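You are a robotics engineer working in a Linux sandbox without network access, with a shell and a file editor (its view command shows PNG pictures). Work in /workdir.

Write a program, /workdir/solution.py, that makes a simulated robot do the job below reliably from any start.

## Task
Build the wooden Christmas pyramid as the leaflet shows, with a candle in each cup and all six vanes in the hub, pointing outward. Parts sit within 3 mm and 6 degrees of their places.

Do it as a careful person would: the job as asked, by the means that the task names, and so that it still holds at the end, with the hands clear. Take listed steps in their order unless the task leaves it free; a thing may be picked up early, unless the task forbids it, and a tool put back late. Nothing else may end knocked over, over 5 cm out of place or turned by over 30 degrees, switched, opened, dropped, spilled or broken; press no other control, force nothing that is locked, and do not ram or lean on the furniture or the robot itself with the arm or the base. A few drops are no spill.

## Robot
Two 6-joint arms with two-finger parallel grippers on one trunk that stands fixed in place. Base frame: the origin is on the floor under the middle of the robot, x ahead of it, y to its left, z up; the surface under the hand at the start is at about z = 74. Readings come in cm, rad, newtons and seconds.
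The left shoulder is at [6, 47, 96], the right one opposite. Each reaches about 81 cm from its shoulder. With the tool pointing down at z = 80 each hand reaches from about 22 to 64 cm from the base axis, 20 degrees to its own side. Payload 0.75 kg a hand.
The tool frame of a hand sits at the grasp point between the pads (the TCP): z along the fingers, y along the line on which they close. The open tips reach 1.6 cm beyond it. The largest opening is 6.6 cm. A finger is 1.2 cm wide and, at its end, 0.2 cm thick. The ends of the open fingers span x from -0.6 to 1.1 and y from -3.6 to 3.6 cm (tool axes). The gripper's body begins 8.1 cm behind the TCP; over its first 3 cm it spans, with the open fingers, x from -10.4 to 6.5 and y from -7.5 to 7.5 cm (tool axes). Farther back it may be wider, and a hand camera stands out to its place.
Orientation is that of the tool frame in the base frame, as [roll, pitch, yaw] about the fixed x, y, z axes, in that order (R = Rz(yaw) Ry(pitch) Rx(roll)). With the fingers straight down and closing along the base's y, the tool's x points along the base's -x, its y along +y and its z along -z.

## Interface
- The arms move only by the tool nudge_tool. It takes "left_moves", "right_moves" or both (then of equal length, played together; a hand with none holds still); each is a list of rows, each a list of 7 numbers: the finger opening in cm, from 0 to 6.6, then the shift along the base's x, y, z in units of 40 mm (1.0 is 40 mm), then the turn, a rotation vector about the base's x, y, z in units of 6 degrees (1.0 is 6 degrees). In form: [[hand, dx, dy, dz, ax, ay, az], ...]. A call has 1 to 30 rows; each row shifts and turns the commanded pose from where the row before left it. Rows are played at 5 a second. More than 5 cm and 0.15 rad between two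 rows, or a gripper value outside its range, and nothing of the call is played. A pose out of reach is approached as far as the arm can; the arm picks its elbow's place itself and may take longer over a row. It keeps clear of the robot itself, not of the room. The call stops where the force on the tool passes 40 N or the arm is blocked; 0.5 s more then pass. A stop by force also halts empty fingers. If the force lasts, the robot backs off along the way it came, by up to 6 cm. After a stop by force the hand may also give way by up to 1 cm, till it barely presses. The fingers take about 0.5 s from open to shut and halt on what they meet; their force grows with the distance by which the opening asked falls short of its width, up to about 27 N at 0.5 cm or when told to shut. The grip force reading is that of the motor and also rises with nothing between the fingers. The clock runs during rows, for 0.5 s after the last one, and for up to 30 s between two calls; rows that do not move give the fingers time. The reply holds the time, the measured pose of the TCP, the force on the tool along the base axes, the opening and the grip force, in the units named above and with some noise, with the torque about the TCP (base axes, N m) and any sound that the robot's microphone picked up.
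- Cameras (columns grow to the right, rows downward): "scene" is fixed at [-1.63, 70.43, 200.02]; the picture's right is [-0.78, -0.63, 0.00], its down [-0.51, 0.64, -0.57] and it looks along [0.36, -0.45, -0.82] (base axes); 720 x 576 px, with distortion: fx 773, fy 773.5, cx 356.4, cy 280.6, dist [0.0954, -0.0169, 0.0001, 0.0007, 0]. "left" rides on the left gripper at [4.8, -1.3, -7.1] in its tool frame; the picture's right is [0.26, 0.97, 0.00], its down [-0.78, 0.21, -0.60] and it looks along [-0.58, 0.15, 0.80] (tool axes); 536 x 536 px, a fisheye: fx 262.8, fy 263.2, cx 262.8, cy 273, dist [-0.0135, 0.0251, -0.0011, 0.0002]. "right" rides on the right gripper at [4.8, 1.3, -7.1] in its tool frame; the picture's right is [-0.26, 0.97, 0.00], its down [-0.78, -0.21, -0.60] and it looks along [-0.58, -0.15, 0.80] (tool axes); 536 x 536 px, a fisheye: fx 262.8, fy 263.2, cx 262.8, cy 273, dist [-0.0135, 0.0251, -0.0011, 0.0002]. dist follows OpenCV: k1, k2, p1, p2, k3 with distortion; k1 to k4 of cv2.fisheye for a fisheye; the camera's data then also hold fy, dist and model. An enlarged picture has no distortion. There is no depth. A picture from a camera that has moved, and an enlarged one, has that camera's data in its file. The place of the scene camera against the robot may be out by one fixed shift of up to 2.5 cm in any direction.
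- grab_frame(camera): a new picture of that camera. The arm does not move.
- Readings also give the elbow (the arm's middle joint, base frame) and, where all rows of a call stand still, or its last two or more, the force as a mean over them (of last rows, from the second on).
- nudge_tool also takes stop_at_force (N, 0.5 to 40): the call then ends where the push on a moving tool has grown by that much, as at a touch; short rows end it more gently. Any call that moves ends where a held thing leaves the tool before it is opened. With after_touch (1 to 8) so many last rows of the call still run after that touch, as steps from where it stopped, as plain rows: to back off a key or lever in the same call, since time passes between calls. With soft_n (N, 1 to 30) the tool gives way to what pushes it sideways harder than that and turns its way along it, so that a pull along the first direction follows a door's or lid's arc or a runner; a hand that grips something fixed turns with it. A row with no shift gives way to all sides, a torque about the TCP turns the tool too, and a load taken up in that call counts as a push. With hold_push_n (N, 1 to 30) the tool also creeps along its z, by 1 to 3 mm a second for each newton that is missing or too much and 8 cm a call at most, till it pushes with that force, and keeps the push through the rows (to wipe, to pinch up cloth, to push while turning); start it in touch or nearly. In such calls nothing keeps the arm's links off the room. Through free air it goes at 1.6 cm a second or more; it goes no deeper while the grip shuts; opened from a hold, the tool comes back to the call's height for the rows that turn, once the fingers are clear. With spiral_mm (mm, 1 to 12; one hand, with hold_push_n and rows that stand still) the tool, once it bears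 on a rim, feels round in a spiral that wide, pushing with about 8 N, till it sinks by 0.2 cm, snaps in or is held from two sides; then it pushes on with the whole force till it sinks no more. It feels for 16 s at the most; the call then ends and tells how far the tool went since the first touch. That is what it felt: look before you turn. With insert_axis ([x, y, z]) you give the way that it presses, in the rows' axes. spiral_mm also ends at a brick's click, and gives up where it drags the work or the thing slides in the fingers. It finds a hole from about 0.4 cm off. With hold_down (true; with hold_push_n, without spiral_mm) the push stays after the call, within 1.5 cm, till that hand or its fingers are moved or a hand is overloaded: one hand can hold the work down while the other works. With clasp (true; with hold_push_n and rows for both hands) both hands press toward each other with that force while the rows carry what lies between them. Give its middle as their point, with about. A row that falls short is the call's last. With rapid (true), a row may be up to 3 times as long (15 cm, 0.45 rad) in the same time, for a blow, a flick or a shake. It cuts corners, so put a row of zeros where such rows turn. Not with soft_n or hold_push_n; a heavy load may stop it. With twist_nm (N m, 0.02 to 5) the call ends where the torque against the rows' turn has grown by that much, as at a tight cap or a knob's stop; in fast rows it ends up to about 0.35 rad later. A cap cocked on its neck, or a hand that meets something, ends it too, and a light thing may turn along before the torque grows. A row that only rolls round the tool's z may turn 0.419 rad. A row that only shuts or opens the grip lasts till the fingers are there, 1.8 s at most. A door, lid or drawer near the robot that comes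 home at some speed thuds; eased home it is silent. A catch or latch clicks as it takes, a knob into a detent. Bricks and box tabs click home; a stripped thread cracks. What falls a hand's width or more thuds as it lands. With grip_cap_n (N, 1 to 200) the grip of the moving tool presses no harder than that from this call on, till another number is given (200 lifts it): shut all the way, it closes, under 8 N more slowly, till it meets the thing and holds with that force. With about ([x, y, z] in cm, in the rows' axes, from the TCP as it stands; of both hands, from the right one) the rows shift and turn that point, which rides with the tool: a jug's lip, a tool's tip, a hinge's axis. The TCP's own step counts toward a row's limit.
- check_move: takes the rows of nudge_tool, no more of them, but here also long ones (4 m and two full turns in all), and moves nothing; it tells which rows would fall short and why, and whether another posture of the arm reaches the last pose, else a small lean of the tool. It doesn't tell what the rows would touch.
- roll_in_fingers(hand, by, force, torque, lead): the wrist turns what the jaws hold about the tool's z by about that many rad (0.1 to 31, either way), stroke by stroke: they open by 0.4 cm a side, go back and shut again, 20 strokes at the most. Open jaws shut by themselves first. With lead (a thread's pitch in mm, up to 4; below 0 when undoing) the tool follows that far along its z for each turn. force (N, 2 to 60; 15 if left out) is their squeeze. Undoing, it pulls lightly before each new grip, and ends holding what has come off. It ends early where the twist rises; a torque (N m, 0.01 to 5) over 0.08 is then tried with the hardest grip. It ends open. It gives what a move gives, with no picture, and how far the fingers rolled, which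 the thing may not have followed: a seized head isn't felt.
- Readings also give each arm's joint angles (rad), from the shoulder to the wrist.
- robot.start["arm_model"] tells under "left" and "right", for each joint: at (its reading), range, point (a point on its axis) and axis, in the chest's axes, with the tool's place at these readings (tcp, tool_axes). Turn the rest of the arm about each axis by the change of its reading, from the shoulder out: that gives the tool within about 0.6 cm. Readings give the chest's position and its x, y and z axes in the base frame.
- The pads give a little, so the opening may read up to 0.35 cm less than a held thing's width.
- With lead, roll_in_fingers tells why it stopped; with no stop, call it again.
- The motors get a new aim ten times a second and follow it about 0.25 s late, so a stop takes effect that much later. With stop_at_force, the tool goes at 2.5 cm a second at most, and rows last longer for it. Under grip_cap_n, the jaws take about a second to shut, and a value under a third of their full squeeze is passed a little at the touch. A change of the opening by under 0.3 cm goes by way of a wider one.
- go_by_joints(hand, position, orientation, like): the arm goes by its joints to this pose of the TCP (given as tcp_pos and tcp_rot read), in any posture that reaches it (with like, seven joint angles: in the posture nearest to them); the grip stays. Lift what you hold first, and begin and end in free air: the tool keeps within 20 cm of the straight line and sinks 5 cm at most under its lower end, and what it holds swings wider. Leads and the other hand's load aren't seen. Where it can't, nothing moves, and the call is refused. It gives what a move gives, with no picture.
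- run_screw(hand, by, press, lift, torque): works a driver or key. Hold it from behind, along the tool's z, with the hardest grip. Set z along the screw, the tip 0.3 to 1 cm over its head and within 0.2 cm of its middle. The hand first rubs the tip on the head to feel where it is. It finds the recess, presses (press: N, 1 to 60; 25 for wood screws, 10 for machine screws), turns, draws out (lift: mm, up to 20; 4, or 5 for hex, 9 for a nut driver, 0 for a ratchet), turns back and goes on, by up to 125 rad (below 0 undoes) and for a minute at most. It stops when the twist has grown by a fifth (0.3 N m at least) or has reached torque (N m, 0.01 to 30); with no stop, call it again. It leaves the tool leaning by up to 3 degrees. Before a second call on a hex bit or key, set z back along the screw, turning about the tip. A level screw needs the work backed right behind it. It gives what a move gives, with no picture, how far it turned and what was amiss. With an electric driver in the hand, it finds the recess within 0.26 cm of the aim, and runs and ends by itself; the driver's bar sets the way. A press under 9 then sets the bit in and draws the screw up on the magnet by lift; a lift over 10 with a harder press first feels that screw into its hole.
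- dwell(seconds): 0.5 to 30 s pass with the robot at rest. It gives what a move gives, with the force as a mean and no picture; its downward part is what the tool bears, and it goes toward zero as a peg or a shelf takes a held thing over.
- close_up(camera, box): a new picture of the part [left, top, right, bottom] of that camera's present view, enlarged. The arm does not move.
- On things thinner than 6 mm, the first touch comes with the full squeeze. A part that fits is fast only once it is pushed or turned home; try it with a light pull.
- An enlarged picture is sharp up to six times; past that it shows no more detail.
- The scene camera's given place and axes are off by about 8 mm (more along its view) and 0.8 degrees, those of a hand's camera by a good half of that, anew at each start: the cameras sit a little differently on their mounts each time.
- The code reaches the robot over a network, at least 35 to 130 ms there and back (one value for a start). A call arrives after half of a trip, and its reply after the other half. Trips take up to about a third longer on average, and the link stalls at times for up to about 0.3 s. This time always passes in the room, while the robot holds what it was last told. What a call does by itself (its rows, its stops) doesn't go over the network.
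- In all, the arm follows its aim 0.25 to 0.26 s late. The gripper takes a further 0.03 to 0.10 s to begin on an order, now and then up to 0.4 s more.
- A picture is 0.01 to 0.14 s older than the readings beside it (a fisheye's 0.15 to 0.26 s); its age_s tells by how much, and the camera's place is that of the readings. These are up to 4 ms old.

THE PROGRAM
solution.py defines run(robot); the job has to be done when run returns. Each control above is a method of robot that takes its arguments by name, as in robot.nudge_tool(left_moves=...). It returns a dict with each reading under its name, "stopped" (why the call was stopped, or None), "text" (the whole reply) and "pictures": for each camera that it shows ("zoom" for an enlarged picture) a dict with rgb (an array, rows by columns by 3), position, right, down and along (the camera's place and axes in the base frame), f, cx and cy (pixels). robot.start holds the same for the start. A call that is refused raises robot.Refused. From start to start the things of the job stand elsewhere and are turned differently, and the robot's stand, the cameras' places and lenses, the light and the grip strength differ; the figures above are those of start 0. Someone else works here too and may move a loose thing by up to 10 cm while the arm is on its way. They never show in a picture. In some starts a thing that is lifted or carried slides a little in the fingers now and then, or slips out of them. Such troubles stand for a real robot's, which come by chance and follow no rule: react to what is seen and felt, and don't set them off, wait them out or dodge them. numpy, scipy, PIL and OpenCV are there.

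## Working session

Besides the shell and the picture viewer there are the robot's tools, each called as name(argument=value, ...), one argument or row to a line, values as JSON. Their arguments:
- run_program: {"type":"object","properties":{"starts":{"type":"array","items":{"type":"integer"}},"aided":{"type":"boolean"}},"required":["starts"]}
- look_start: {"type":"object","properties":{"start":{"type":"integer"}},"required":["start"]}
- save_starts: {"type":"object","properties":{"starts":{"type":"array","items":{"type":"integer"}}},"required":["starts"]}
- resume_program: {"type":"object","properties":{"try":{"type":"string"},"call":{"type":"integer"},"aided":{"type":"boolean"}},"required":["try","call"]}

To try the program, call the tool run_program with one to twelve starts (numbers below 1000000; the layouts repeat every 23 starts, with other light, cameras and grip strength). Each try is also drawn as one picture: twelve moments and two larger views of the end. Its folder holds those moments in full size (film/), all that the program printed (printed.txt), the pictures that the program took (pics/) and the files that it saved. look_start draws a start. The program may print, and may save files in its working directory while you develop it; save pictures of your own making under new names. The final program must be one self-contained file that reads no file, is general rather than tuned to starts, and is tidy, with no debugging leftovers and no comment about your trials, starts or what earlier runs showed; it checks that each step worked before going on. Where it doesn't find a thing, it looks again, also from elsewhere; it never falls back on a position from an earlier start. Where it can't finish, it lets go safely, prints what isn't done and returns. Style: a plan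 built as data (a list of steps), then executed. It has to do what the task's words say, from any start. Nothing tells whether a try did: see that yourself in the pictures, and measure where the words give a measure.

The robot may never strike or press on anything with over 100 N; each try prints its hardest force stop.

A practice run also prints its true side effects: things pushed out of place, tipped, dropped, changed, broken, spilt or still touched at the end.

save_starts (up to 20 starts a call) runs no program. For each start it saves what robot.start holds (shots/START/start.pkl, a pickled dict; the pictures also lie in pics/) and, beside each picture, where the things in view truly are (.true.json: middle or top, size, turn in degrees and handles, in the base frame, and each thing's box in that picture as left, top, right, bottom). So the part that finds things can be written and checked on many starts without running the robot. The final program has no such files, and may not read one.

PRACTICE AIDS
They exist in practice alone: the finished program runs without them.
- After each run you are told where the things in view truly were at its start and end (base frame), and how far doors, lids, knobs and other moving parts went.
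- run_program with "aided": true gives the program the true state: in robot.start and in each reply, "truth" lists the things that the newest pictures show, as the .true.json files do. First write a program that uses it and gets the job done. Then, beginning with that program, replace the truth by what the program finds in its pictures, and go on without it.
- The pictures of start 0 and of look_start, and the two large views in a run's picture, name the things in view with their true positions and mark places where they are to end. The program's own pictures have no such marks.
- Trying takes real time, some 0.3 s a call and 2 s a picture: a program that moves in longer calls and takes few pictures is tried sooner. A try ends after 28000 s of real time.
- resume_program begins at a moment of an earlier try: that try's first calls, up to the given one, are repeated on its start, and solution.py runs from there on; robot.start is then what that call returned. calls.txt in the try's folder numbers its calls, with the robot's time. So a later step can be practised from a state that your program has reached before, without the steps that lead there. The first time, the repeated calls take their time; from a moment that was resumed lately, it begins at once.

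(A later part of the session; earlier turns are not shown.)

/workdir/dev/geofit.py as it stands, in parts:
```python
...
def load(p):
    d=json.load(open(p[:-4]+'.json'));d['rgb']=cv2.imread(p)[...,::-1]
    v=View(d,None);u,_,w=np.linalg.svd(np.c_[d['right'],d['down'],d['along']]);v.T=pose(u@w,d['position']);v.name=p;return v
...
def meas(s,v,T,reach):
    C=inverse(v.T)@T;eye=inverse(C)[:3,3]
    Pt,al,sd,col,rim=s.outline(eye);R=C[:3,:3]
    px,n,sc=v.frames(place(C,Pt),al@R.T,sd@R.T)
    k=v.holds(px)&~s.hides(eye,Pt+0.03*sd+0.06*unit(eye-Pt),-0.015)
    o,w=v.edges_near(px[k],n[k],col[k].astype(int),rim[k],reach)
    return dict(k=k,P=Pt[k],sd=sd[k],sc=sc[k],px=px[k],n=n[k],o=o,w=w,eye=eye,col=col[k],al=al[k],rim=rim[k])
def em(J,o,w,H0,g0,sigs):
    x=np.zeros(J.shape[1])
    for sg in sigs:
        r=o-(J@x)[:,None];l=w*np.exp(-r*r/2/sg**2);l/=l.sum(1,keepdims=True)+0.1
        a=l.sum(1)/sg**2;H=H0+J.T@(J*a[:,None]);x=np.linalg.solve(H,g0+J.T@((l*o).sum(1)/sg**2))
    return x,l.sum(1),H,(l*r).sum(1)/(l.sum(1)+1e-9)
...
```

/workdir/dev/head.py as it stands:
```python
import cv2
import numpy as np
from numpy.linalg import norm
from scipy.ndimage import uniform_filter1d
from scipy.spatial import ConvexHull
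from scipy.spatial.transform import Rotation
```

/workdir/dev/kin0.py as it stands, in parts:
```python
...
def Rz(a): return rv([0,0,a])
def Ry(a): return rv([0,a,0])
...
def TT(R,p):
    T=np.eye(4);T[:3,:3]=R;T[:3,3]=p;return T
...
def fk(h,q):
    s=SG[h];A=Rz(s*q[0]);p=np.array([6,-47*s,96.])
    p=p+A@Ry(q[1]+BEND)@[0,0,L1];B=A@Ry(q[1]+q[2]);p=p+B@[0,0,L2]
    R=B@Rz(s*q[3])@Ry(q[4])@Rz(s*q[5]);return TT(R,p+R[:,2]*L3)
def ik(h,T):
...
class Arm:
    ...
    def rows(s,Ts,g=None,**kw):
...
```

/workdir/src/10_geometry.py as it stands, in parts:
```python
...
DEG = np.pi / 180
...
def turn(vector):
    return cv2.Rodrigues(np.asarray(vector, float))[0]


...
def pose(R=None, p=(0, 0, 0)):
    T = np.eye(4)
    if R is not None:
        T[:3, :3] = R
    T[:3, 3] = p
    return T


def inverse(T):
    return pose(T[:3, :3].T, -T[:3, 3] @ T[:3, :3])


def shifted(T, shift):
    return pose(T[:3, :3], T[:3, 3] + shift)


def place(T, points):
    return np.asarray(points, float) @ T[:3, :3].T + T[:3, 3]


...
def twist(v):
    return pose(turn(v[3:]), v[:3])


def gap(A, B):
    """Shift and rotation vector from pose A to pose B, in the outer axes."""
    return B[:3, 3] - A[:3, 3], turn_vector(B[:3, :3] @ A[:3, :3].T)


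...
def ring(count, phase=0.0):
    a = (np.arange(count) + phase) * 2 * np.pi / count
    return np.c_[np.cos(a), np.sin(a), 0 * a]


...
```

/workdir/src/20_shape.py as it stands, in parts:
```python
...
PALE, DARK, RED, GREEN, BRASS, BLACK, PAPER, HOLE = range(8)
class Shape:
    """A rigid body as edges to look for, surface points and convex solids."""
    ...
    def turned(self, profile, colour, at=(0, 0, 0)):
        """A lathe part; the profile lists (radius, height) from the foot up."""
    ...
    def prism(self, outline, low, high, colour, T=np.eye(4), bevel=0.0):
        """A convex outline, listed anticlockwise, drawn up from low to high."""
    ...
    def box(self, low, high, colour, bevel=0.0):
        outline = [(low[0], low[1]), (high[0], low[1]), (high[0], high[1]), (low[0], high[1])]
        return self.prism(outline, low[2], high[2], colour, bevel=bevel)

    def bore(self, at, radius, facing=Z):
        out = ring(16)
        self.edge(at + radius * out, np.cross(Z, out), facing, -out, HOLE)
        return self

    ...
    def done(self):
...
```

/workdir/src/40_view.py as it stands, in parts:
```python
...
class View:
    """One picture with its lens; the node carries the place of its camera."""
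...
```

```bash
cd /workdir && cat > src/30_parts.py <<'E'
# ---------------------------------------------------------------- the kit and the robot's body

CUPS = 9.2 * ring(4, 0.5)
CUP_FLOOR, CUP_RIM = 2.2, 3.7
POST_X, POST_SHOULDER, POST_TOP = 6.4, 16.5, 18.1
SPINDLE_LENGTH, CAROUSEL_TOP = 19.8, 2.4
HUB_TOP, HUB_BORE, TAB = 2.2, 1.6, 1.9
SLOTS = [pose(turn(Z * k * 60 * DEG)) @ pose(p=[3.4, 0, HUB_TOP]) for k in range(6)]
RACK_SLOTS = [pose(turn(Z * 90 * DEG), [x, 0, 2.6]) for x in np.arange(-12.5, 13, 5)]
CANDLE_HOLES = [pose(p=[x, 0, 0.5]) for x in (-6, -2, 2, 6)]
BLADE = pose(turn(X * 32 * DEG), [0, 0, 0.9])
PINCH = np.array([0.33, 0, 1.3])
WIDE = 6.6


def make_shapes():
    base = Shape().turned([(10.97, 0), (10.97, 1.35), (10.49, 2.2)], DARK)
    for at in CUPS:
        base.turned([(1.43, 2.24), (1.43, 2.32), (1.04, 2.32), (1.04, CUP_RIM)], BRASS, at).bore(at + CUP_RIM * Z, 0.72)
    for x in (-POST_X, POST_X):
        base.turned([(0.89, 2.2), (0.89, 4), (0.65, 4.7), (0.85, 7), (0.65, 14), (0.89, 15), (0.89, POST_SHOULDER),
                     (0.39, POST_SHOULDER), (0.39, 17.96), (0.26, POST_TOP)], PALE, x * X)
    base.turned([(1.075, 2.2), (1.075, CUP_RIM)], BRASS).bore(CUP_RIM * Z, 0.515)
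    candle = Shape().turned([(0.59, 0), (0.69, 0.12), (0.69, 6.4), (0.2, 7.2)], RED)
    spindle = Shape().turned([(0.36, 0), (0.49, 0.14), (0.49, 1.6), (4.79, 1.6), (4.79, CAROUSEL_TOP),
                              (0.49, CAROUSEL_TOP), (0.49, 19.66), (0.36, SPINDLE_LENGTH)], PALE)
    fir = Shape().turned([(2.6, 0), (2.6, 0.88), (1.98, 2), (2.2, 2), (2.2, 2.88), (1.62, 4), (1.8, 4), (1.8, 4.88),
                          (1.18, 6), (1.3, 6), (1.3, 6.88), (0.7, 8)], GREEN).bore(8 * Z, 0.56).bore(0 * Z, 0.6, -Z)
    bar = Shape().box([-8, -1.3, 0], [8, 1.3, 1.2], RED)
    for x, radius in ((-POST_X, 0.45), (0, 0.57), (POST_X, 0.45)):
        bar.bore(x * X + 1.2 * Z, radius)
    hub = Shape().turned([(4.6, 0), (4.6, 2.11), (4.5, HUB_TOP), (1.09, HUB_TOP), (1.09, 4.58), (0.4, 5.2)], DARK)
    for slot in SLOTS:
        hub.slot(slot, 1.46, 0.47)
    vane = Shape().box([-0.9, -0.585, 0], [1.5, 0.585, 1.6], PALE, 0.06)
    vane.box([-0.7, -0.18, -TAB], [0.7, 0.18, 0], PALE, 0.05)
    half = [(1.49, 0.55), (7.39, 2.1), (8.91, 1.43), (9.2, 1.0)]
    vane.prism([(x, -y) for x, y in half] + half[::-1], -0.13, 0.13, PALE, BLADE, 0.04)
    rack = Shape().box([-14.5, -2, 0], [14.5, 2, 0.5], PALE, 0.05).box([-14.5, -1.75, 0.5], [14.5, 1.75, 2.6], PALE, 0.05)
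    for slot in RACK_SLOTS:
        rack.slot(slot, 1.55, 0.5)
    holder = Shape().box([-8.5, -2.2, 0], [8.5, 2.2, 2], PALE)
    for hole in CANDLE_HOLES:
        holder.bore(hole[:3, 3] + 1.5 * Z, 0.82)
    stand = Shape().box([-3.5, -3.5, 0], [3.5, 3.5, 2], PALE).bore(2 * Z, 0.62)
    shapes = dict(base=base, candle=candle, spindle=spindle, fir=fir, crossbar=bar, hub=hub, vane=vane,
                  rack=rack, holder=holder, stand=stand)
    return {kind: shape.done() for kind, shape in shapes.items()}


SHAPES = make_shapes()
E
cat > dev/ident.py <<'E'
exec(open('/workdir/dev/geofit.py').read().split("if __name__")[0]);exec(open('/workdir/src/30_parts.py').read())
import pickle
KIND={'pyramid base':'base','small red candle':'candle','carousel spindle':'spindle','turned fir':'fir','red crossbar':'crossbar','fan hub':'hub','fan vane':'vane','candle block':'holder','vane block':'rack','spindle block':'stand'}
def truepose(t):
    k=KIND[t['name']];R=turn(Z*t['yaw']*DEG)@turn(-X*t['tilt']*DEG*(t['tilt']>3));return k,pose(R,t['centre']-R@SHAPES[k].middle)
if __name__=='__main__':
  out={}
  for st in (19,22):
    tr,log=pickle.load(open(f'/workdir/runs/009_start{st}/log.pkl','rb'))
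    objs=[truepose(t) for t in tr if t['tilt'] in (0,2,76)];res=[];moved=False;ims=[]
    for n,(tag,h,cmd,T,p,F) in enumerate(log):
        v=View(p,None);u,_,w=np.linalg.svd(np.c_[p['right'],p['down'],p['along']]);T0=pose(u@w,p['position']);best=[]
        for mv in ([False,True] if st==19 and not moved else [moved]):
            ob=[(k,shifted(O,[-7,-3.3,0])@pose(turn(Z*DEG)) if k=='base' and mv else O) for k,O in objs];v.T=T0
            for r in (30,20,10,6,4,3):
                J=[];O=[];W=[]
                for k,To in ob:
                    try: m=meas(SHAPES[k],v,To,r)
                    except Exception: continue
                    C=inverse(v.T)@To;sd=m['sd']@C[:3,:3].T;J.append(-m['sc'][:,None]*np.c_[sd,np.cross(place(C,m['P']),sd)]);O.append(m['o']);W.append(m['w'])
                x,l,H,rs=em(np.vstack(J),np.vstack(O),np.vstack(W),np.diag([30 if r>15 else 1]*3+[100]*3),np.zeros(6),np.geomspace(r/2.5,r/5,8));v.T=v.T@twist(x)
            best.append((l.mean(),mv,v.T))
        q,mv,v.T=max(best,key=lambda a:a[0])
        if mv and not moved: print('moved at',n,log[n-1][3][:3,3],T[:3,3],T[:3,2]);moved=True
        Tt=v.T@inverse(T0)@T;res.append((tag,h,cmd,T,Tt,q,F));d,w=gap(T,Tt)
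        if st==22 and (tag=='near' or n%3==0): print(tag,h,'%.2f'%q,T[:3,3].round(),T[:3,2].round(1),'d',d.round(2),'w',(w/DEG).round(1),'tool w',(w@T[:3,:3]/DEG).round(1))
    out[st]=res
  pickle.dump(out,open('/workdir/dev/ident.pkl','wb'))
E
time python3 dev/ident.py
```

```text
moved at 31 [ 44.73   7.64 101.95] [ 45.     8.29 101.53] [ 0.469 -0.383 -0.796]
far left 0.45 [ 42.  33. 102.] [-0.  -0.5 -0.9] d [-0.08  0.03  0.21] w [-0.6 -1.  -1.7] tool w [ 0.5 -0.   2. ]
far left 0.39 [ 53.  12. 106.] [ 0.4 -0.2 -0.9] d [0.16 0.36 0.16] w [ 0.6 -0.2 -2. ] tool w [-0.2 -0.3  2. ]
far left 0.47 [ 46.  22. 105.] [ 0.1 -0.3 -1. ] d [0.16 0.34 0.13] w [-0.3 -0.5 -2. ] tool w [-0.4 -0.2  2.1]
far left 0.35 [ 30.  33. 106.] [ 0.3 -0.3 -0.9] d [-0.19  0.15  0.09] w [ 0.3 -0.3 -1.9] tool w [ 0.3 -0.1  1.9]
far left 0.52 [ 35.  11. 110.] [ 0.2 -0.4 -0.9] d [0.2  0.09 0.24] w [-0.1 -0.4 -2. ] tool w [-0.4  0.4  2. ]
far left 0.53 [ 40.  13. 107.] [ 0.4 -0.3 -0.9] d [0.09 0.02 0.2 ] w [ 0.4 -0.3 -2. ] tool w [-0.1  0.5  2. ]
far left 0.57 [ 40.  12. 108.] [ 0.4 -0.  -0.9] d [-0.02 -0.07  0.08] w [ 0.7  0.5 -2.1] tool w [-0.   0.6  2.2]
far left 0.52 [47. 12. 99.] [ 0.5 -0.2 -0.8] d [0.13 0.11 0.22] w [ 0.8 -0.1 -1.7] tool w [-0.3  0.2  1.9]
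far left 0.52 [ 42.   4. 101.] [ 0.5 -0.3 -0.8] d [ 0.05 -0.    0.15] w [ 1.  -0.1 -1.8] tool w [-0.3  0.4  2. ]
far left 0.38 [ 53.  20. 111.] [ 0.3 -0.8 -0.6] d [ 0.17  0.49 -0.03] w [ 0.1 -1.7 -1. ] tool w [-0.5  0.1  1.9]
near left 0.44 [ 45.   8. 102.] [ 0.5 -0.4 -0.8] d [0.17 0.37 0.11] w [ 0.7 -0.6 -1.7] tool w [-0.3 -0.2  2. ]
near left 0.45 [ 45.   8. 102.] [ 0.5 -0.4 -0.8] d [0.18 0.39 0.12] w [ 0.7 -0.6 -1.7] tool w [-0.2 -0.1  1.9]
near left 0.43 [ 45.   8. 103.] [ 0.5 -0.4 -0.8] d [0.18 0.38 0.12] w [ 0.8 -0.6 -1.7] tool w [-0.2 -0.2  1.9]
near left 0.43 [ 45.   8. 102.] [ 0.5 -0.4 -0.8] d [0.19 0.36 0.12] w [ 0.8 -0.6 -1.7] tool w [-0.2 -0.2  1.9]
near left 0.42 [ 45.   8. 103.] [ 0.5 -0.4 -0.8] d [0.19 0.38 0.13] w [ 0.8 -0.6 -1.7] tool w [-0.2 -0.2  1.9]
near left 0.44 [ 45.   8. 103.] [ 0.5 -0.4 -0.8] d [0.2  0.36 0.11] w [ 0.8 -0.6 -1.7] tool w [-0.2 -0.1  1.9]
near left 0.43 [ 45.   8. 102.] [ 0.5 -0.4 -0.8] d [0.18 0.4  0.13] w [ 0.8 -0.6 -1.7] tool w [-0.2 -0.2  1.9]
near left 0.42 [ 45.   8. 103.] [ 0.5 -0.4 -0.8] d [0.19 0.39 0.09] w [ 0.8 -0.6 -1.7] tool w [-0.3 -0.2  1.9]
near left 0.43 [ 45.   8. 102.] [ 0.5 -0.4 -0.8] d [0.17 0.37 0.15] w [ 0.8 -0.6 -1.7] tool w [-0.2 -0.2  1.9]
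near left 0.44 [ 45.   8. 102.] [ 0.5 -0.4 -0.8] d [0.17 0.37 0.09] w [ 0.7 -0.6 -1.7] tool w [-0.2 -0.2  1.9]
far right 0.52 [ 45. -18. 101.] [ 0.2  0.6 -0.7] d [ 0.34 -0.03 -0.24] w [-1.  -1.8  1.9] tool w [-0.4  0.3 -2.7]
far right 0.54 [ 31. -16. 103.] [ 0.3  0.5 -0.8] d [-0.27  0.67  0.38] w [-0.5 -2.1  1.8] tool w [-0.9 -0.2 -2.6]
far right 0.44 [ 38. -27. 102.] [ 0.6  0.2 -0.8] d [-0.17  0.13 -0.  ] w [-0.8 -1.5  2.3] tool w [ 0.  -1.3 -2.6]
far right 0.53 [ 41. -14. 111.] [ 0.2  0.2 -1. ] d [-0.25  0.06  0.04] w [-0.3 -1.6  1.6] tool w [ 0.5 -1.2 -1.9]
far right 0.50 [ 29. -14. 102.] [ 0.2  0.7 -0.7] d [-0.53  0.03 -0.13] w [-0.3 -2.4  1.4] tool w [ 0.4 -0.6 -2.7]
far right 0.47 [ 51. -22. 104.] [ 0.3  0.3 -0.9] d [ 0.26 -0.27 -0.14] w [-0.8 -1.5  1.9] tool w [ 0.6  0.4 -2.4]
far right 0.43 [ 45.  -3. 104.] [ 0.6  0.  -0.8] d [-0.24  0.01  0.32] w [-0.5 -1.3  2.2] tool w [ 1.  -1.3 -2. ]
far right 0.34 [ 37. -29. 106.] [ 0.7  0.1 -0.7] d [0.1  0.07 0.23] w [-0.9 -0.9  2.4] tool w [-0.1 -1.3 -2.4]
far right 0.48 [ 34. -14. 100.] [ 0.6  0.4 -0.7] d [-0.48  1.01  0.46] w [-0.7 -1.6  2.2] tool w [-0.9  0.6 -2.6]
far right 0.54 [ 45. -18. 109.] [-0.   0.3 -0.9] d [-0.18 -0.32 -0.26] w [-0.1 -1.8  1.3] tool w [ 1.2 -0.3 -1.8]
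near right 0.48 [ 45.  -8. 102.] [ 0.5  0.4 -0.8] d [-0.07  0.75  0.49] w [-0.8 -1.8  1.9] tool w [-0.7  0.6 -2.6]
near right 0.50 [ 45.  -8. 104.] [ 0.5  0.4 -0.8] d [-0.09  0.76  0.53] w [-0.8 -1.8  1.8] tool w [-0.7  0.6 -2.6]
near right 0.50 [ 45.  -8. 103.] [ 0.5  0.4 -0.8] d [-0.07  0.75  0.56] w [-0.9 -1.8  1.8] tool w [-0.7  0.6 -2.6]
near right 0.50 [ 45.  -8. 103.] [ 0.5  0.4 -0.8] d [-0.09  0.75  0.54] w [-0.8 -1.8  1.8] tool w [-0.7  0.6 -2.6]
near right 0.48 [ 45.  -8. 102.] [ 0.5  0.4 -0.8] d [-0.07  0.75  0.52] w [-0.8 -1.8  1.9] tool w [-0.7  0.6 -2.6]
near right 0.48 [ 45.  -8. 102.] [ 0.5  0.4 -0.8] d [-0.08  0.77  0.53] w [-0.8 -1.8  1.9] tool w [-0.7  0.6 -2.6]
near right 0.47 [ 45.  -8. 102.] [ 0.5  0.4 -0.8] d [-0.08  0.78  0.52] w [-0.8 -1.8  1.9] tool w [-0.7  0.6 -2.6]
near right 0.48 [ 45.  -8. 102.] [ 0.5  0.4 -0.8] d [-0.08  0.77  0.52] w [-0.8 -1.8  1.9] tool w [-0.7  0.6 -2.6]
near right 0.47 [ 45.  -8. 102.] [ 0.5  0.4 -0.8] d [-0.07  0.77  0.5 ] w [-0.9 -1.8  1.9] tool w [-0.7  0.6 -2.6]
near right 0.48 [ 45.  -8. 103.] [ 0.5  0.4 -0.8] d [-0.06  0.73  0.51] w [-0.8 -1.8  1.9] tool w [-0.7  0.6 -2.6]
real	0m51.758s
user	0m51.314s
sys	0m0.644s
```

```bash
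cd /workdir && cat > src/35_kin.py <<'E'
# ---------------------------------------------------------------- arm kinematics

SIDE = {"left": -1, "right": 1}
OTHER = {"left": "right", "right": "left"}
UPPER, FORE, HAND, BEND = 30.585, 30.0, 19.97, 0.196
LOW = np.array([-1.4, -1.6, 0.5, -2.8, 0.22, -2.88])
HIGH = np.array([1.5, 1.17, 2.9, 2.8, 2.08, 2.88])
PARK = np.array([0.0, -0.9, 2.35, 0.0, 1.1, 0.0])


def about_z(a):
    c, s = np.cos(a), np.sin(a)
    return np.array([[c, -s, 0], [s, c, 0], [0, 0, 1]])


def about_y(a):
    c, s = np.cos(a), np.sin(a)
    return np.array([[c, 0, s], [0, 1, 0], [-s, 0, c]])


def shoulder(hand):
    return np.array([6.0, -47.0 * SIDE[hand], 96.0])


def chain(hand, q):
    """The tool's pose, and a point and the axis of each joint."""
    s, root = SIDE[hand], shoulder(hand)
    waist = about_z(s * q[0])
    elbow = root + UPPER * waist @ about_y(q[1] + BEND)[:, 2]
    fore = waist @ about_y(q[1] + q[2]) @ about_z(s * q[3])
    wrist = elbow + FORE * fore[:, 2]
    R = fore @ about_y(q[4]) @ about_z(s * q[5])
    axes = np.array([s * Z, waist[:, 1], waist[:, 1], s * fore[:, 2], fore[:, 1], s * R[:, 2]])
    return pose(R, wrist + HAND * R[:, 2]), np.array([root, root, elbow, wrist, wrist, wrist]), axes


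def forward(hand, q):
    return chain(hand, q)[0]


def jacobian(hand, q):
    T, points, axes = chain(hand, q)
    return np.vstack([np.cross(axes, T[:3, 3] - points).T, axes.T])


def joints_for(hand, T):
    """Elbow-up joint angles for one tool pose or a stack of them."""
    s = SIDE[hand]
    x, y, z = np.moveaxis(T[..., :3, 3] - HAND * T[..., :3, 2] - shoulder(hand), -1, 0)
    waist, r = np.arctan2(y, x), np.hypot(x, y)
    fold = np.arccos(np.clip((r * r + z * z - UPPER ** 2 - FORE ** 2) / (2 * UPPER * FORE), -1, 1))
    lean = np.arctan2(r, z) - np.arctan2(FORE * np.sin(fold), UPPER + FORE * np.cos(fold))
    pitch = lean + fold
    across = np.stack([-np.sin(waist), np.cos(waist), 0 * waist], -1)
    along = np.stack([np.cos(waist) * np.sin(pitch), np.sin(waist) * np.sin(pitch), np.cos(pitch)], -1)
    M = np.stack([np.cross(across, along), across, along], -2) @ T[..., :3, :3]
    return np.stack([s * waist, lean - BEND, fold + BEND, s * np.arctan2(M[..., 1, 2], M[..., 0, 2]),
                     np.arccos(np.clip(M[..., 2, 2], -1, 1)), s * np.arctan2(M[..., 2, 1], -M[..., 2, 0])], -1)


def slack(q):
    """How far a posture stays from the joints' ends and from singular postures."""
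    return np.minimum(q - LOW, HIGH - q).min(-1)


def gravity(hand, q):
    """The torque of the arm's weight on each joint, in N m."""
    T, points, axes = chain(hand, q)
    centres = np.array([(points[1] + 2 * points[2]) / 3, (points[2] + points[3]) / 2, points[3] + 8 * T[:3, 2]])
    carried = np.array([[0, 0, 0], [1, 1, 1], [0, 1, 1], [0, 0, 1], [0, 0, 1], [0, 0, 1]]) * [0.08, 0.08, 0.08]
    levers = ((centres[None] - points[:, None]) * carried[..., None]).sum(1)
    return (np.cross(levers, -Z) * axes).sum(1)


E
cat > dev/ident2.py <<'E'
for f in ['dev/head.py','src/10_geometry.py','src/35_kin.py']: exec(open('/workdir/'+f).read())
import pickle
np.set_printoptions(precision=3,suppress=True,linewidth=200)
out=pickle.load(open('/workdir/dev/ident.pkl','rb'))
S=[];G=[]
for st,res in out.items():
  for h in SIDE:
    A=[];b=[];Q=[]
    for tag,hh,cmd,T,Tt,ql,F in res:
        if hh!=h: continue
        q=joints_for(h,T);S.append(q-joints_for(h,cmd));G.append(gravity(h,q))
        if ql<0.33 or (tag=='near' and len(A)>30): continue
        J=jacobian(h,q);R=T[:3,:3];A.append(np.c_[J,np.kron(np.eye(2),R),(J*gravity(h,q))[:,1:5],np.eye(6),J*q]);b.append(np.r_[gap(T,Tt)]);Q.append(q)
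    A=np.array(A);b=np.array(b);w=np.array([1,1,1,30,30,30])/0.05
    for n in (12,16,22,28):
        pr=1/np.array([.03]*6+[.4]*3+[.005]*3+[.02]*4+[1]*3+[.02]*3+[.01]*6)[:n];k=np.ones(len(A),bool)
        for it in range(4):
            M=(A[k,:,:n]*w[:,None]).reshape(-1,n);x=np.linalg.solve(M.T@M+np.diag(pr**2),M.T@(b[k]*w).ravel());r=b-A[...,:n]@x;e=norm(r*w,axis=1);k=e<3*np.median(e)
        print(st,h,n,k.sum(),'res mm',10*r[k,:3].std(0),'deg',r[k,3:].std(0)/DEG);
        if n in (16,28): print('   off',x[:6]/DEG,'cam',x[6:9],x[9:12]/DEG,'sag',x[12:16]/DEG,x[16:])
S=np.array(S);G=np.array(G)
for j in range(6):
    c=np.polyfit(G[:,j]+1e-9*np.random.randn(len(G)),S[:,j],1);print(j,c*1000,(S[:,j]-np.polyval(c,G[:,j])).std()*1000,G[:,j].mean(),G[:,j].std())
E
python3 dev/ident2.py
```

```text
19 left 12 31 res mm [0.729 0.568 0.963] deg [0.159 0.128 0.086]
19 left 16 31 res mm [0.691 0.657 0.779] deg [0.118 0.136 0.108]
   off [-0.125  0.274  1.137  0.047  0.486  2.553] cam [-0.726 -0.323  0.291] [ 0.18  -0.002 -0.071] sag [-0.037 -0.339  0.645 -0.235] []
19 left 22 31 res mm [0.635 0.448 0.726] deg [0.075 0.128 0.06 ]
19 left 28 31 res mm [0.622 0.416 0.668] deg [0.081 0.125 0.066]
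   off [ 0.114 -1.01   0.367 -0.471  0.044  2.625] cam [-0.715 -0.302  0.251] [ 0.186  0.013 -0.073] sag [ 0.152 -0.149 -0.285  0.438] [ 0.03  -0.032 -0.219 -0.003  0.01   0.    -0.003 -0.014  0.001 -0.004  0.003  0.   ]
19 right 12 31 res mm [0.653 0.927 1.121] deg [0.087 0.153 0.09 ]
19 right 16 31 res mm [0.669 0.928 0.958] deg [0.102 0.126 0.067]
   off [ 0.679 -0.56   0.397 -0.777 -1.411 -0.091] cam [ 0.158 -0.095  0.269] [-0.25   0.016 -0.003] sag [ 0.04  -0.023  0.486  0.214] []
19 right 22 30 res mm [0.539 0.446 0.719] deg [0.08  0.093 0.048]
19 right 28 30 res mm [0.531 0.448 0.713] deg [0.076 0.094 0.048]
   off [ 0.426  0.047 -0.102 -0.908 -1.172 -0.262] cam [ 0.132 -0.093  0.257] [-0.219  0.009 -0.007] sag [ 0.006 -0.038  0.095  0.049] [-0.358 -0.047 -0.166  0.001  0.004  0.001  0.001 -0.001 -0.001 -0.001 -0.001 -0.   ]
22 left 12 31 res mm [0.276 0.456 0.487] deg [0.076 0.053 0.065]
22 left 16 31 res mm [0.268 0.469 0.421] deg [0.075 0.06  0.069]
   off [-0.36   0.03   0.925  0.544 -0.151 -2.47 ] cam [ 0.139 -0.152 -0.213] [-0.068  0.088  0.069] sag [-0.009 -0.196  0.056  0.076] []
22 left 22 31 res mm [0.231 0.328 0.372] deg [0.042 0.048 0.045]
22 left 28 31 res mm [0.241 0.307 0.356] deg [0.038 0.051 0.041]
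   off [-0.259 -0.638  0.991  0.391 -0.167 -2.339] cam [ 0.132 -0.161 -0.157] [-0.041  0.092  0.065] sag [ 0.068 -0.162  0.014  0.088] [ 0.134  0.046 -0.03  -0.001  0.003 -0.     0.002 -0.006 -0.     0.    -0.     0.   ]
22 right 12 31 res mm [0.767 0.7   1.165] deg [0.105 0.139 0.075]
22 right 16 31 res mm [0.774 0.667 1.198] deg [0.092 0.111 0.072]
   off [ 0.606 -0.068 -0.084 -1.064 -0.654 -1.255] cam [0.486 0.015 0.017] [-0.068 -0.239 -0.035] sag [-0.002 -0.006  0.384 -0.003] []
22 right 22 31 res mm [0.617 0.435 0.756] deg [0.068 0.099 0.057]
22 right 28 31 res mm [0.598 0.438 0.757] deg [0.071 0.097 0.051]
   off [ 0.717  0.561 -0.917 -1.577 -0.702 -1.665] cam [0.464 0.03  0.138] [-0.001 -0.24  -0.046] sag [-0.038  0.138  0.514 -0.003] [-0.271 -0.158  0.169  0.01   0.01  -0.007 -0.002  0.001 -0.001  0.001 -0.001  0.   ]
0 [-11690576.817         1.821] 4.463658561837486 0.0 0.0
1 [-0.156 16.941] 10.553726063475871 5.861245063600121 1.5582416213107884
2 [-12.381  58.318] 8.321211317272045 3.80618598515996 0.1419174405670718
3 [15.393 -1.979] 4.982755637226418 -0.01018582739574161 0.20214800738311153
4 [16.926 -2.177] 4.428188157930638 0.239604582296582 0.14313202576932882
5 [-1.584e+08  1.780e+00] 6.853455770633943 -6.587205824207243e-18 6.265926327137048e-17
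```

```bash
cd /workdir && cat dev/kin0.py - > solution.py <<'E'
def run(robot):
    a=Arm(robot,'left');h='left'
    T=TT(Rz(-0.6)@Ry(np.radians(140)),[52,10,104])
    q0=ik(h,T)
    r=robot.go_by_joints(hand='left',position=list(T[:3,3]),orientation=list(Rot.from_matrix(T[:3,:3]).as_euler('xyz')),like=list(np.insert(ik('left',T),2,0)))
    a.last=r;a.cmd=T.copy()
    D=np.array([5.5,11,9.5,5,4,8])*1e-3
    rng=np.random.default_rng(0);log={}
    for j in (0,1,2,4):
        e=np.eye(6)[j];L=[]
        a.rows([fk(h,q0+e*k) for k in [-.03,-.05,-.05,-.03,-.01,0,0]])
        for k in list(np.arange(0,8,.4))+list(np.arange(8,-26 if j in (1,2) else -14,-1.)):
            a.rows([fk(h,q0+e*k*1e-3)]);L.append([k,*(1000*(ik(h,a.T)-q0)),*a.T[:3,3]])
        log[j]=np.array(L)
    for k in range(6):
        a.rows([fk(h,q0+D*k) for k in [2,4,4,4,3,2,1,0]]);print('rep',1000*(ik(h,a.T)-q0),a.T[:3,3],end=' ');a.last=robot.dwell(seconds=3);print(a.T[:3,3])
    pickle.dump(log,open('log.pkl','wb'))
    print(robot.check_move(left_moves=[[6.6,1,0,0,0,0,0]]*6)['text'])
    r=robot.nudge_tool(left_moves=[[6.6,0.3,0,0,0,0,0]]*3,stop_at_force=0.5);print(r['stopped'],r['left_tcp_pos'],r['text'][-200:]);print(robot.dwell(seconds=1)['left_tcp_pos'])
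    for k in range(2): print(robot.nudge_tool(left_moves=[[6.6,0,0,0,0,0,0]]*2)['left_tcp_pos'])
    print(robot.nudge_tool(left_moves=[[6.6,0,0,1,0,0,0],[6.6,0,0,0,0,0,0]])['left_tcp_pos'])
    print(robot.nudge_tool(left_moves=[[6.6,0,0,-1,0,0,0],[6.6,0,0,0,0,0,0]])['left_tcp_pos'])
E
```

```text
(no output)
```

run_program(
  starts=[22],
  aided=true,
)

```text
start 22: the program ran to its end; ended at 209 s after 216 calls; force stops 0; side effects: none; picture: runs/010_start22/film.png
truly, at the start (base frame, cm): pyramid base middle [51.4, 0.7, 83.0], turned -93.0 degrees; small red candle middle [33.3, 27.8, 78.1], turned -95.0 degrees; small red candle middle [32.9, 23.8, 78.1], turned -95.0 degrees; small red candle middle [32.6, 19.9, 78.1], turned -95.0 degrees; small red candle middle [32.2, 15.9, 78.1], turned -95.0 degrees; carousel spindle middle [47.0, 20.4, 83.9], turned -72.0 degrees; turned fir middle [41.5, 42.7, 78.0], turned 41.0 degrees; red crossbar middle [66.5, 22.6, 74.6], turned 86.0 degrees; fan hub middle [62.7, -29.6, 76.6], turned 7.0 degrees; fan vane middle [32.7, -46.7, 75.0], turned -93.0 degrees; fan vane middle [34.1, -9.5, 75.0], turned -139.0 degrees; fan vane middle [31.2, 4.6, 75.0], turned 76.0 degrees; fan vane middle [62.9, -17.8, 75.0], turned -21.0 degrees; fan vane middle [41.2, -36.5, 76.6], turned 0.0 degrees; fan vane middle [54.3, -44.0, 75.0], turned 144.0 degrees; vane block middle [37.0, -29.0, 75.3], turned -90.0 degrees
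truly, at the end (base frame, cm): pyramid base middle [51.4, 0.7, 83.0], turned -93.0 degrees; small red candle middle [33.3, 27.8, 78.1], turned -95.0 degrees; small red candle middle [32.9, 23.8, 78.1], turned -95.0 degrees; small red candle middle [32.6, 19.9, 78.1], turned -95.0 degrees; small red candle middle [32.2, 15.9, 78.1], turned -95.0 degrees; carousel spindle middle [47.0, 20.4, 83.9], turned -72.0 degrees; turned fir middle [41.5, 42.7, 78.0], turned 41.0 degrees; red crossbar middle [66.5, 22.6, 74.6], turned 86.0 degrees; fan hub middle [62.7, -29.6, 76.6], turned 7.0 degrees; fan vane middle [32.7, -46.7, 75.0], turned -93.0 degrees; fan vane middle [34.1, -9.5, 75.0], turned -139.0 degrees; fan vane middle [31.2, 4.6, 75.0], turned 76.0 degrees; fan vane middle [62.9, -17.8, 75.0], turned -21.0 degrees; fan vane middle [41.2, -36.5, 76.6], turned 0.0 degrees; fan vane middle [54.3, -44.0, 75.0], turned 144.0 degrees; vane block middle [37.0, -29.0, 75.3], turned -90.0 degrees
rep [-2.668 32.22  28.377 22.529 -1.358 -9.122] [ 51.65  10.08 100.9 ] [ 51.72  10.03 101.19]
rep [ 2.472 30.343 32.578 12.833 -6.821 -0.494] [ 51.54   9.95 100.91] [ 51.59   9.96 101.1 ]
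rep [ 2.158 30.963 34.319 10.962 -9.079  7.922] [ 51.57   9.98 100.83] [ 51.66  10.   101.08]
rep [ 0.744 33.14  26.164 19.305 -3.807 -5.834] [ 51.62   9.9  100.97] [ 51.7    9.88 101.22]
rep [ -3.034  26.597  32.667  25.352  -2.291 -11.494] [ 51.56  10.13 101.06] [ 51.65  10.12 101.26]
rep [ 0.885 29.348 32.104 15.884 -4.724  4.031] [ 51.55  10.01 100.96] [ 51.6    9.99 101.14]
left hand would fall short: row 4, 5, 6 (row 4: the arm is stretched; short by 3.7 cm and 0.0 rad; no clear posture reaches the last pose from here)
stopped in row 1 (left hand): the force on the tool changed by as much as was asked; the commanded pose now lies on the row's line, as far along as the tool got [51.82, 10.07, 101.51] 0.0], [0.0, 1.0, 0.0], [0.0, 0.0, 1.0]]
stopped in row 1 (left hand): the force on the tool changed by as much as was asked; the commanded pose now lies on the row's line, as far along as the tool got
[51.82, 10.09, 101.41]
[51.81, 10.09, 101.4]
[51.8, 10.09, 101.38]
[51.7, 10.09, 104.21]
[51.74, 9.84, 101.68]
```

```bash
cd /workdir && python3 - <<'E'
import pickle,numpy as np,glob
np.set_printoptions(precision=1,suppress=True,linewidth=250)
L=pickle.load(open(sorted(glob.glob('runs/*/log.pkl'))[-1],'rb'))
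for j,A in L.items():
    print(j,'q',' '.join('%.1f'%x for x in A[:,1+j]));print('  others sd',A[:,1:7].std(0))
    if j: print('  z',' '.join('%.1f'%x for x in 10*(A[:,9]-A[0,9])))
E
```

```text
0 q -3.1 -3.1 -3.1 -2.8 -2.6 -2.4 -2.3 -0.4 -0.3 -0.2 -0.2 -0.1 0.0 0.0 1.6 1.6 1.7 1.7 1.9 3.3 4.2 4.4 4.5 4.4 4.3 3.5 3.3 2.9 1.2 0.8 0.6 -0.1 -1.0 -3.4 -7.4 -7.7 -7.5 -8.1 -8.4 -8.6 -11.2 -12.1
  others sd [4.4 1.9 2.5 3.3 4.  2.7]
1 q 10.1 10.2 10.2 11.5 11.5 11.6 11.6 11.9 12.0 11.9 17.3 17.5 17.7 17.7 17.6 18.6 18.6 18.8 18.1 19.2 19.4 19.5 19.5 19.8 20.1 19.8 20.0 19.1 19.1 19.5 20.1 19.2 20.0 19.7 19.3 18.5 19.3 19.8 19.5 19.0 18.6 18.3 18.0 17.1 16.9 16.1 16.2 11.0 11.9 11.0 10.5 6.7 6.8 6.3
  others sd [0.5 4.1 1.7 3.7 4.8 3.7]
  z 0.0 -0.1 -0.2 -0.7 -0.8 -0.9 -1.0 -1.2 -1.4 -1.3 -5.2 -5.1 -5.0 -5.0 -4.9 -4.8 -4.8 -4.8 -4.8 -4.8 -4.9 -5.0 -5.1 -5.3 -5.3 -5.4 -5.3 -4.5 -4.6 -4.8 -4.8 -5.0 -5.1 -5.0 -5.2 -5.3 -4.0 -4.4 -4.4 -4.4 -4.6 -4.5 -4.4 -4.5 -4.6 -4.6 -4.7 -0.5 -1.0 -1.1 -0.6 0.7 1.0 1.1
2 q 1.1 2.7 3.8 4.9 9.9 11.2 11.8 11.2 12.2 12.0 16.1 16.9 16.3 17.2 21.0 22.0 22.9 24.4 25.0 29.8 30.4 28.8 29.1 23.4 25.0 25.2 25.3 24.7 24.4 24.1 24.3 23.7 23.8 15.7 16.8 17.1 16.7 16.7 16.0 16.2 15.5 8.6 7.1 4.8 5.7 5.7 6.3 6.0 5.3 4.3 4.0 4.6 2.0 2.7
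  others sd [0.8 0.8 8.7 4.4 4.8 5. ]
  z 0.0 -0.4 -0.8 -1.2 -3.5 -3.7 -3.9 -4.0 -4.2 -4.3 -5.0 -5.3 -5.5 -5.6 -7.1 -7.3 -7.5 -8.0 -8.2 -9.7 -11.3 -11.4 -11.7 -10.0 -9.2 -9.3 -9.3 -9.2 -9.6 -9.2 -9.1 -9.0 -8.9 -7.5 -7.3 -6.0 -6.0 -6.0 -6.0 -5.9 -5.9 -3.1 -2.7 -1.8 -1.8 -1.8 -2.0 -1.9 -1.8 -1.7 -1.6 -1.5 -1.0 -0.3
4 q -11.0 -10.1 -10.5 -10.7 -11.1 -11.7 -5.8 -6.1 -6.4 -6.9 -6.9 -5.2 -5.2 -5.6 -5.1 -5.1 -5.2 -5.5 -5.4 -2.2 -2.4 -2.4 -5.4 -5.4 -5.1 -5.0 -2.2 -1.7 -1.4 -1.3 -1.0 -8.7 -9.0 -9.5 -9.9 -9.9 -9.8 -11.7 -13.7 -14.0 -14.0 -14.3
  others sd [0.6 0.8 1.4 1.7 3.8 1.6]
  z 0.0 -0.2 -0.3 -0.4 -0.5 -0.6 -0.7 -0.8 -0.9 -1.0 -1.0 -1.5 -1.5 -1.6 -1.6 -1.6 -1.6 -1.7 -1.7 -1.7 -1.7 -1.7 -1.7 -1.7 -1.6 -1.6 -1.7 -1.9 -1.8 -1.8 -1.7 -0.8 -0.9 -1.0 -1.1 -1.1 -1.1 -0.8 -0.2 -0.3 -0.3 -0.4
```

```bash
cd /workdir; ls; ls src dev runs; wc -l src/* dev/*.py; cat src/10_geometry.py; cat dev/head.py
```

```text
dev
lay.py
m.png
m0.jpg
m0.png
m1.jpg
mont.py
pics
runs
shots
solution.py
src
start0
dev:
fingerfit.py
geofit.py
head.py
ident.pkl
ident.py
ident2.py
kin0.py

runs:
002_start1
004_start0
005_start0
006_start0
006_start23
007_start5
008_start0
008_start1
008_start10
008_start11
008_start19
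008_start22
008_start5
008_start8
009_start19
009_start22
010_start22

src:
10_geometry.py
20_shape.py
30_parts.py
35_kin.py
40_view.py
   84 src/10_geometry.py
  154 src/20_shape.py
   51 src/30_parts.py
   74 src/35_kin.py
   91 src/40_view.py
   46 dev/fingerfit.py
  130 dev/geofit.py
    6 dev/head.py
   28 dev/ident.py
   23 dev/ident2.py
   83 dev/kin0.py
  770 total
# ---------------------------------------------------------------- geometry (cm, rad)

X, Y, Z = np.eye(3)
DEG = np.pi / 180
TABLE = 74.0


def unit(v):
    v = np.asarray(v, float)
    return v / (np.sqrt((v * v).sum(-1, keepdims=True)) + 1e-12)


def turn(vector):
    return cv2.Rodrigues(np.asarray(vector, float))[0]


def turn_vector(R):
    return Rotation.from_matrix(R).as_rotvec()


def turn_onto(a, b):
    """The smallest rotation that takes the direction a to the direction b."""
    axis = np.cross(a, b)
    if norm(axis) < 1e-9:
        return np.eye(3) if a @ b > 0 else turn(np.pi * unit(np.cross(a, [0.3, 0.8, 0.5])))
    return turn(unit(axis) * np.arctan2(norm(axis), a @ b))


def angle(a, b):
    return float(np.arccos(np.clip(unit(a) @ unit(b), -1, 1)))


def pose(R=None, p=(0, 0, 0)):
    T = np.eye(4)
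    if R is not None:
        T[:3, :3] = R
    T[:3, 3] = p
    return T


def inverse(T):
    return pose(T[:3, :3].T, -T[:3, 3] @ T[:3, :3])


def shifted(T, shift):
    return pose(T[:3, :3], T[:3, 3] + shift)


def place(T, points):
    return np.asarray(points, float) @ T[:3, :3].T + T[:3, 3]


def unplace(T, points):
    return (np.asarray(points, float) - T[:3, 3]) @ T[:3, :3]


def twist(v):
    return pose(turn(v[3:]), v[:3])


def gap(A, B):
    """Shift and rotation vector from pose A to pose B, in the outer axes."""
    return B[:3, 3] - A[:3, 3], turn_vector(B[:3, :3] @ A[:3, :3].T)


def blend(A, B, share):
    shift, spin = gap(A, B)
    return pose(turn(spin * share) @ A[:3, :3], A[:3, 3] + shift * share)


def ring(count, phase=0.0):
    a = (np.arange(count) + phase) * 2 * np.pi / count
    return np.c_[np.cos(a), np.sin(a), 0 * a]


def shares(length, spacing, least=1):
    count = max(least, int(round(length / spacing)))
    return (np.arange(count) + 0.5) / count


def ramp(value, low, high):
    return np.clip((value - low) / (high - low), 0, 1)


import cv2
import numpy as np
from numpy.linalg import norm
from scipy.ndimage import uniform_filter1d
from scipy.spatial import ConvexHull
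from scipy.spatial.transform import Rotation
```

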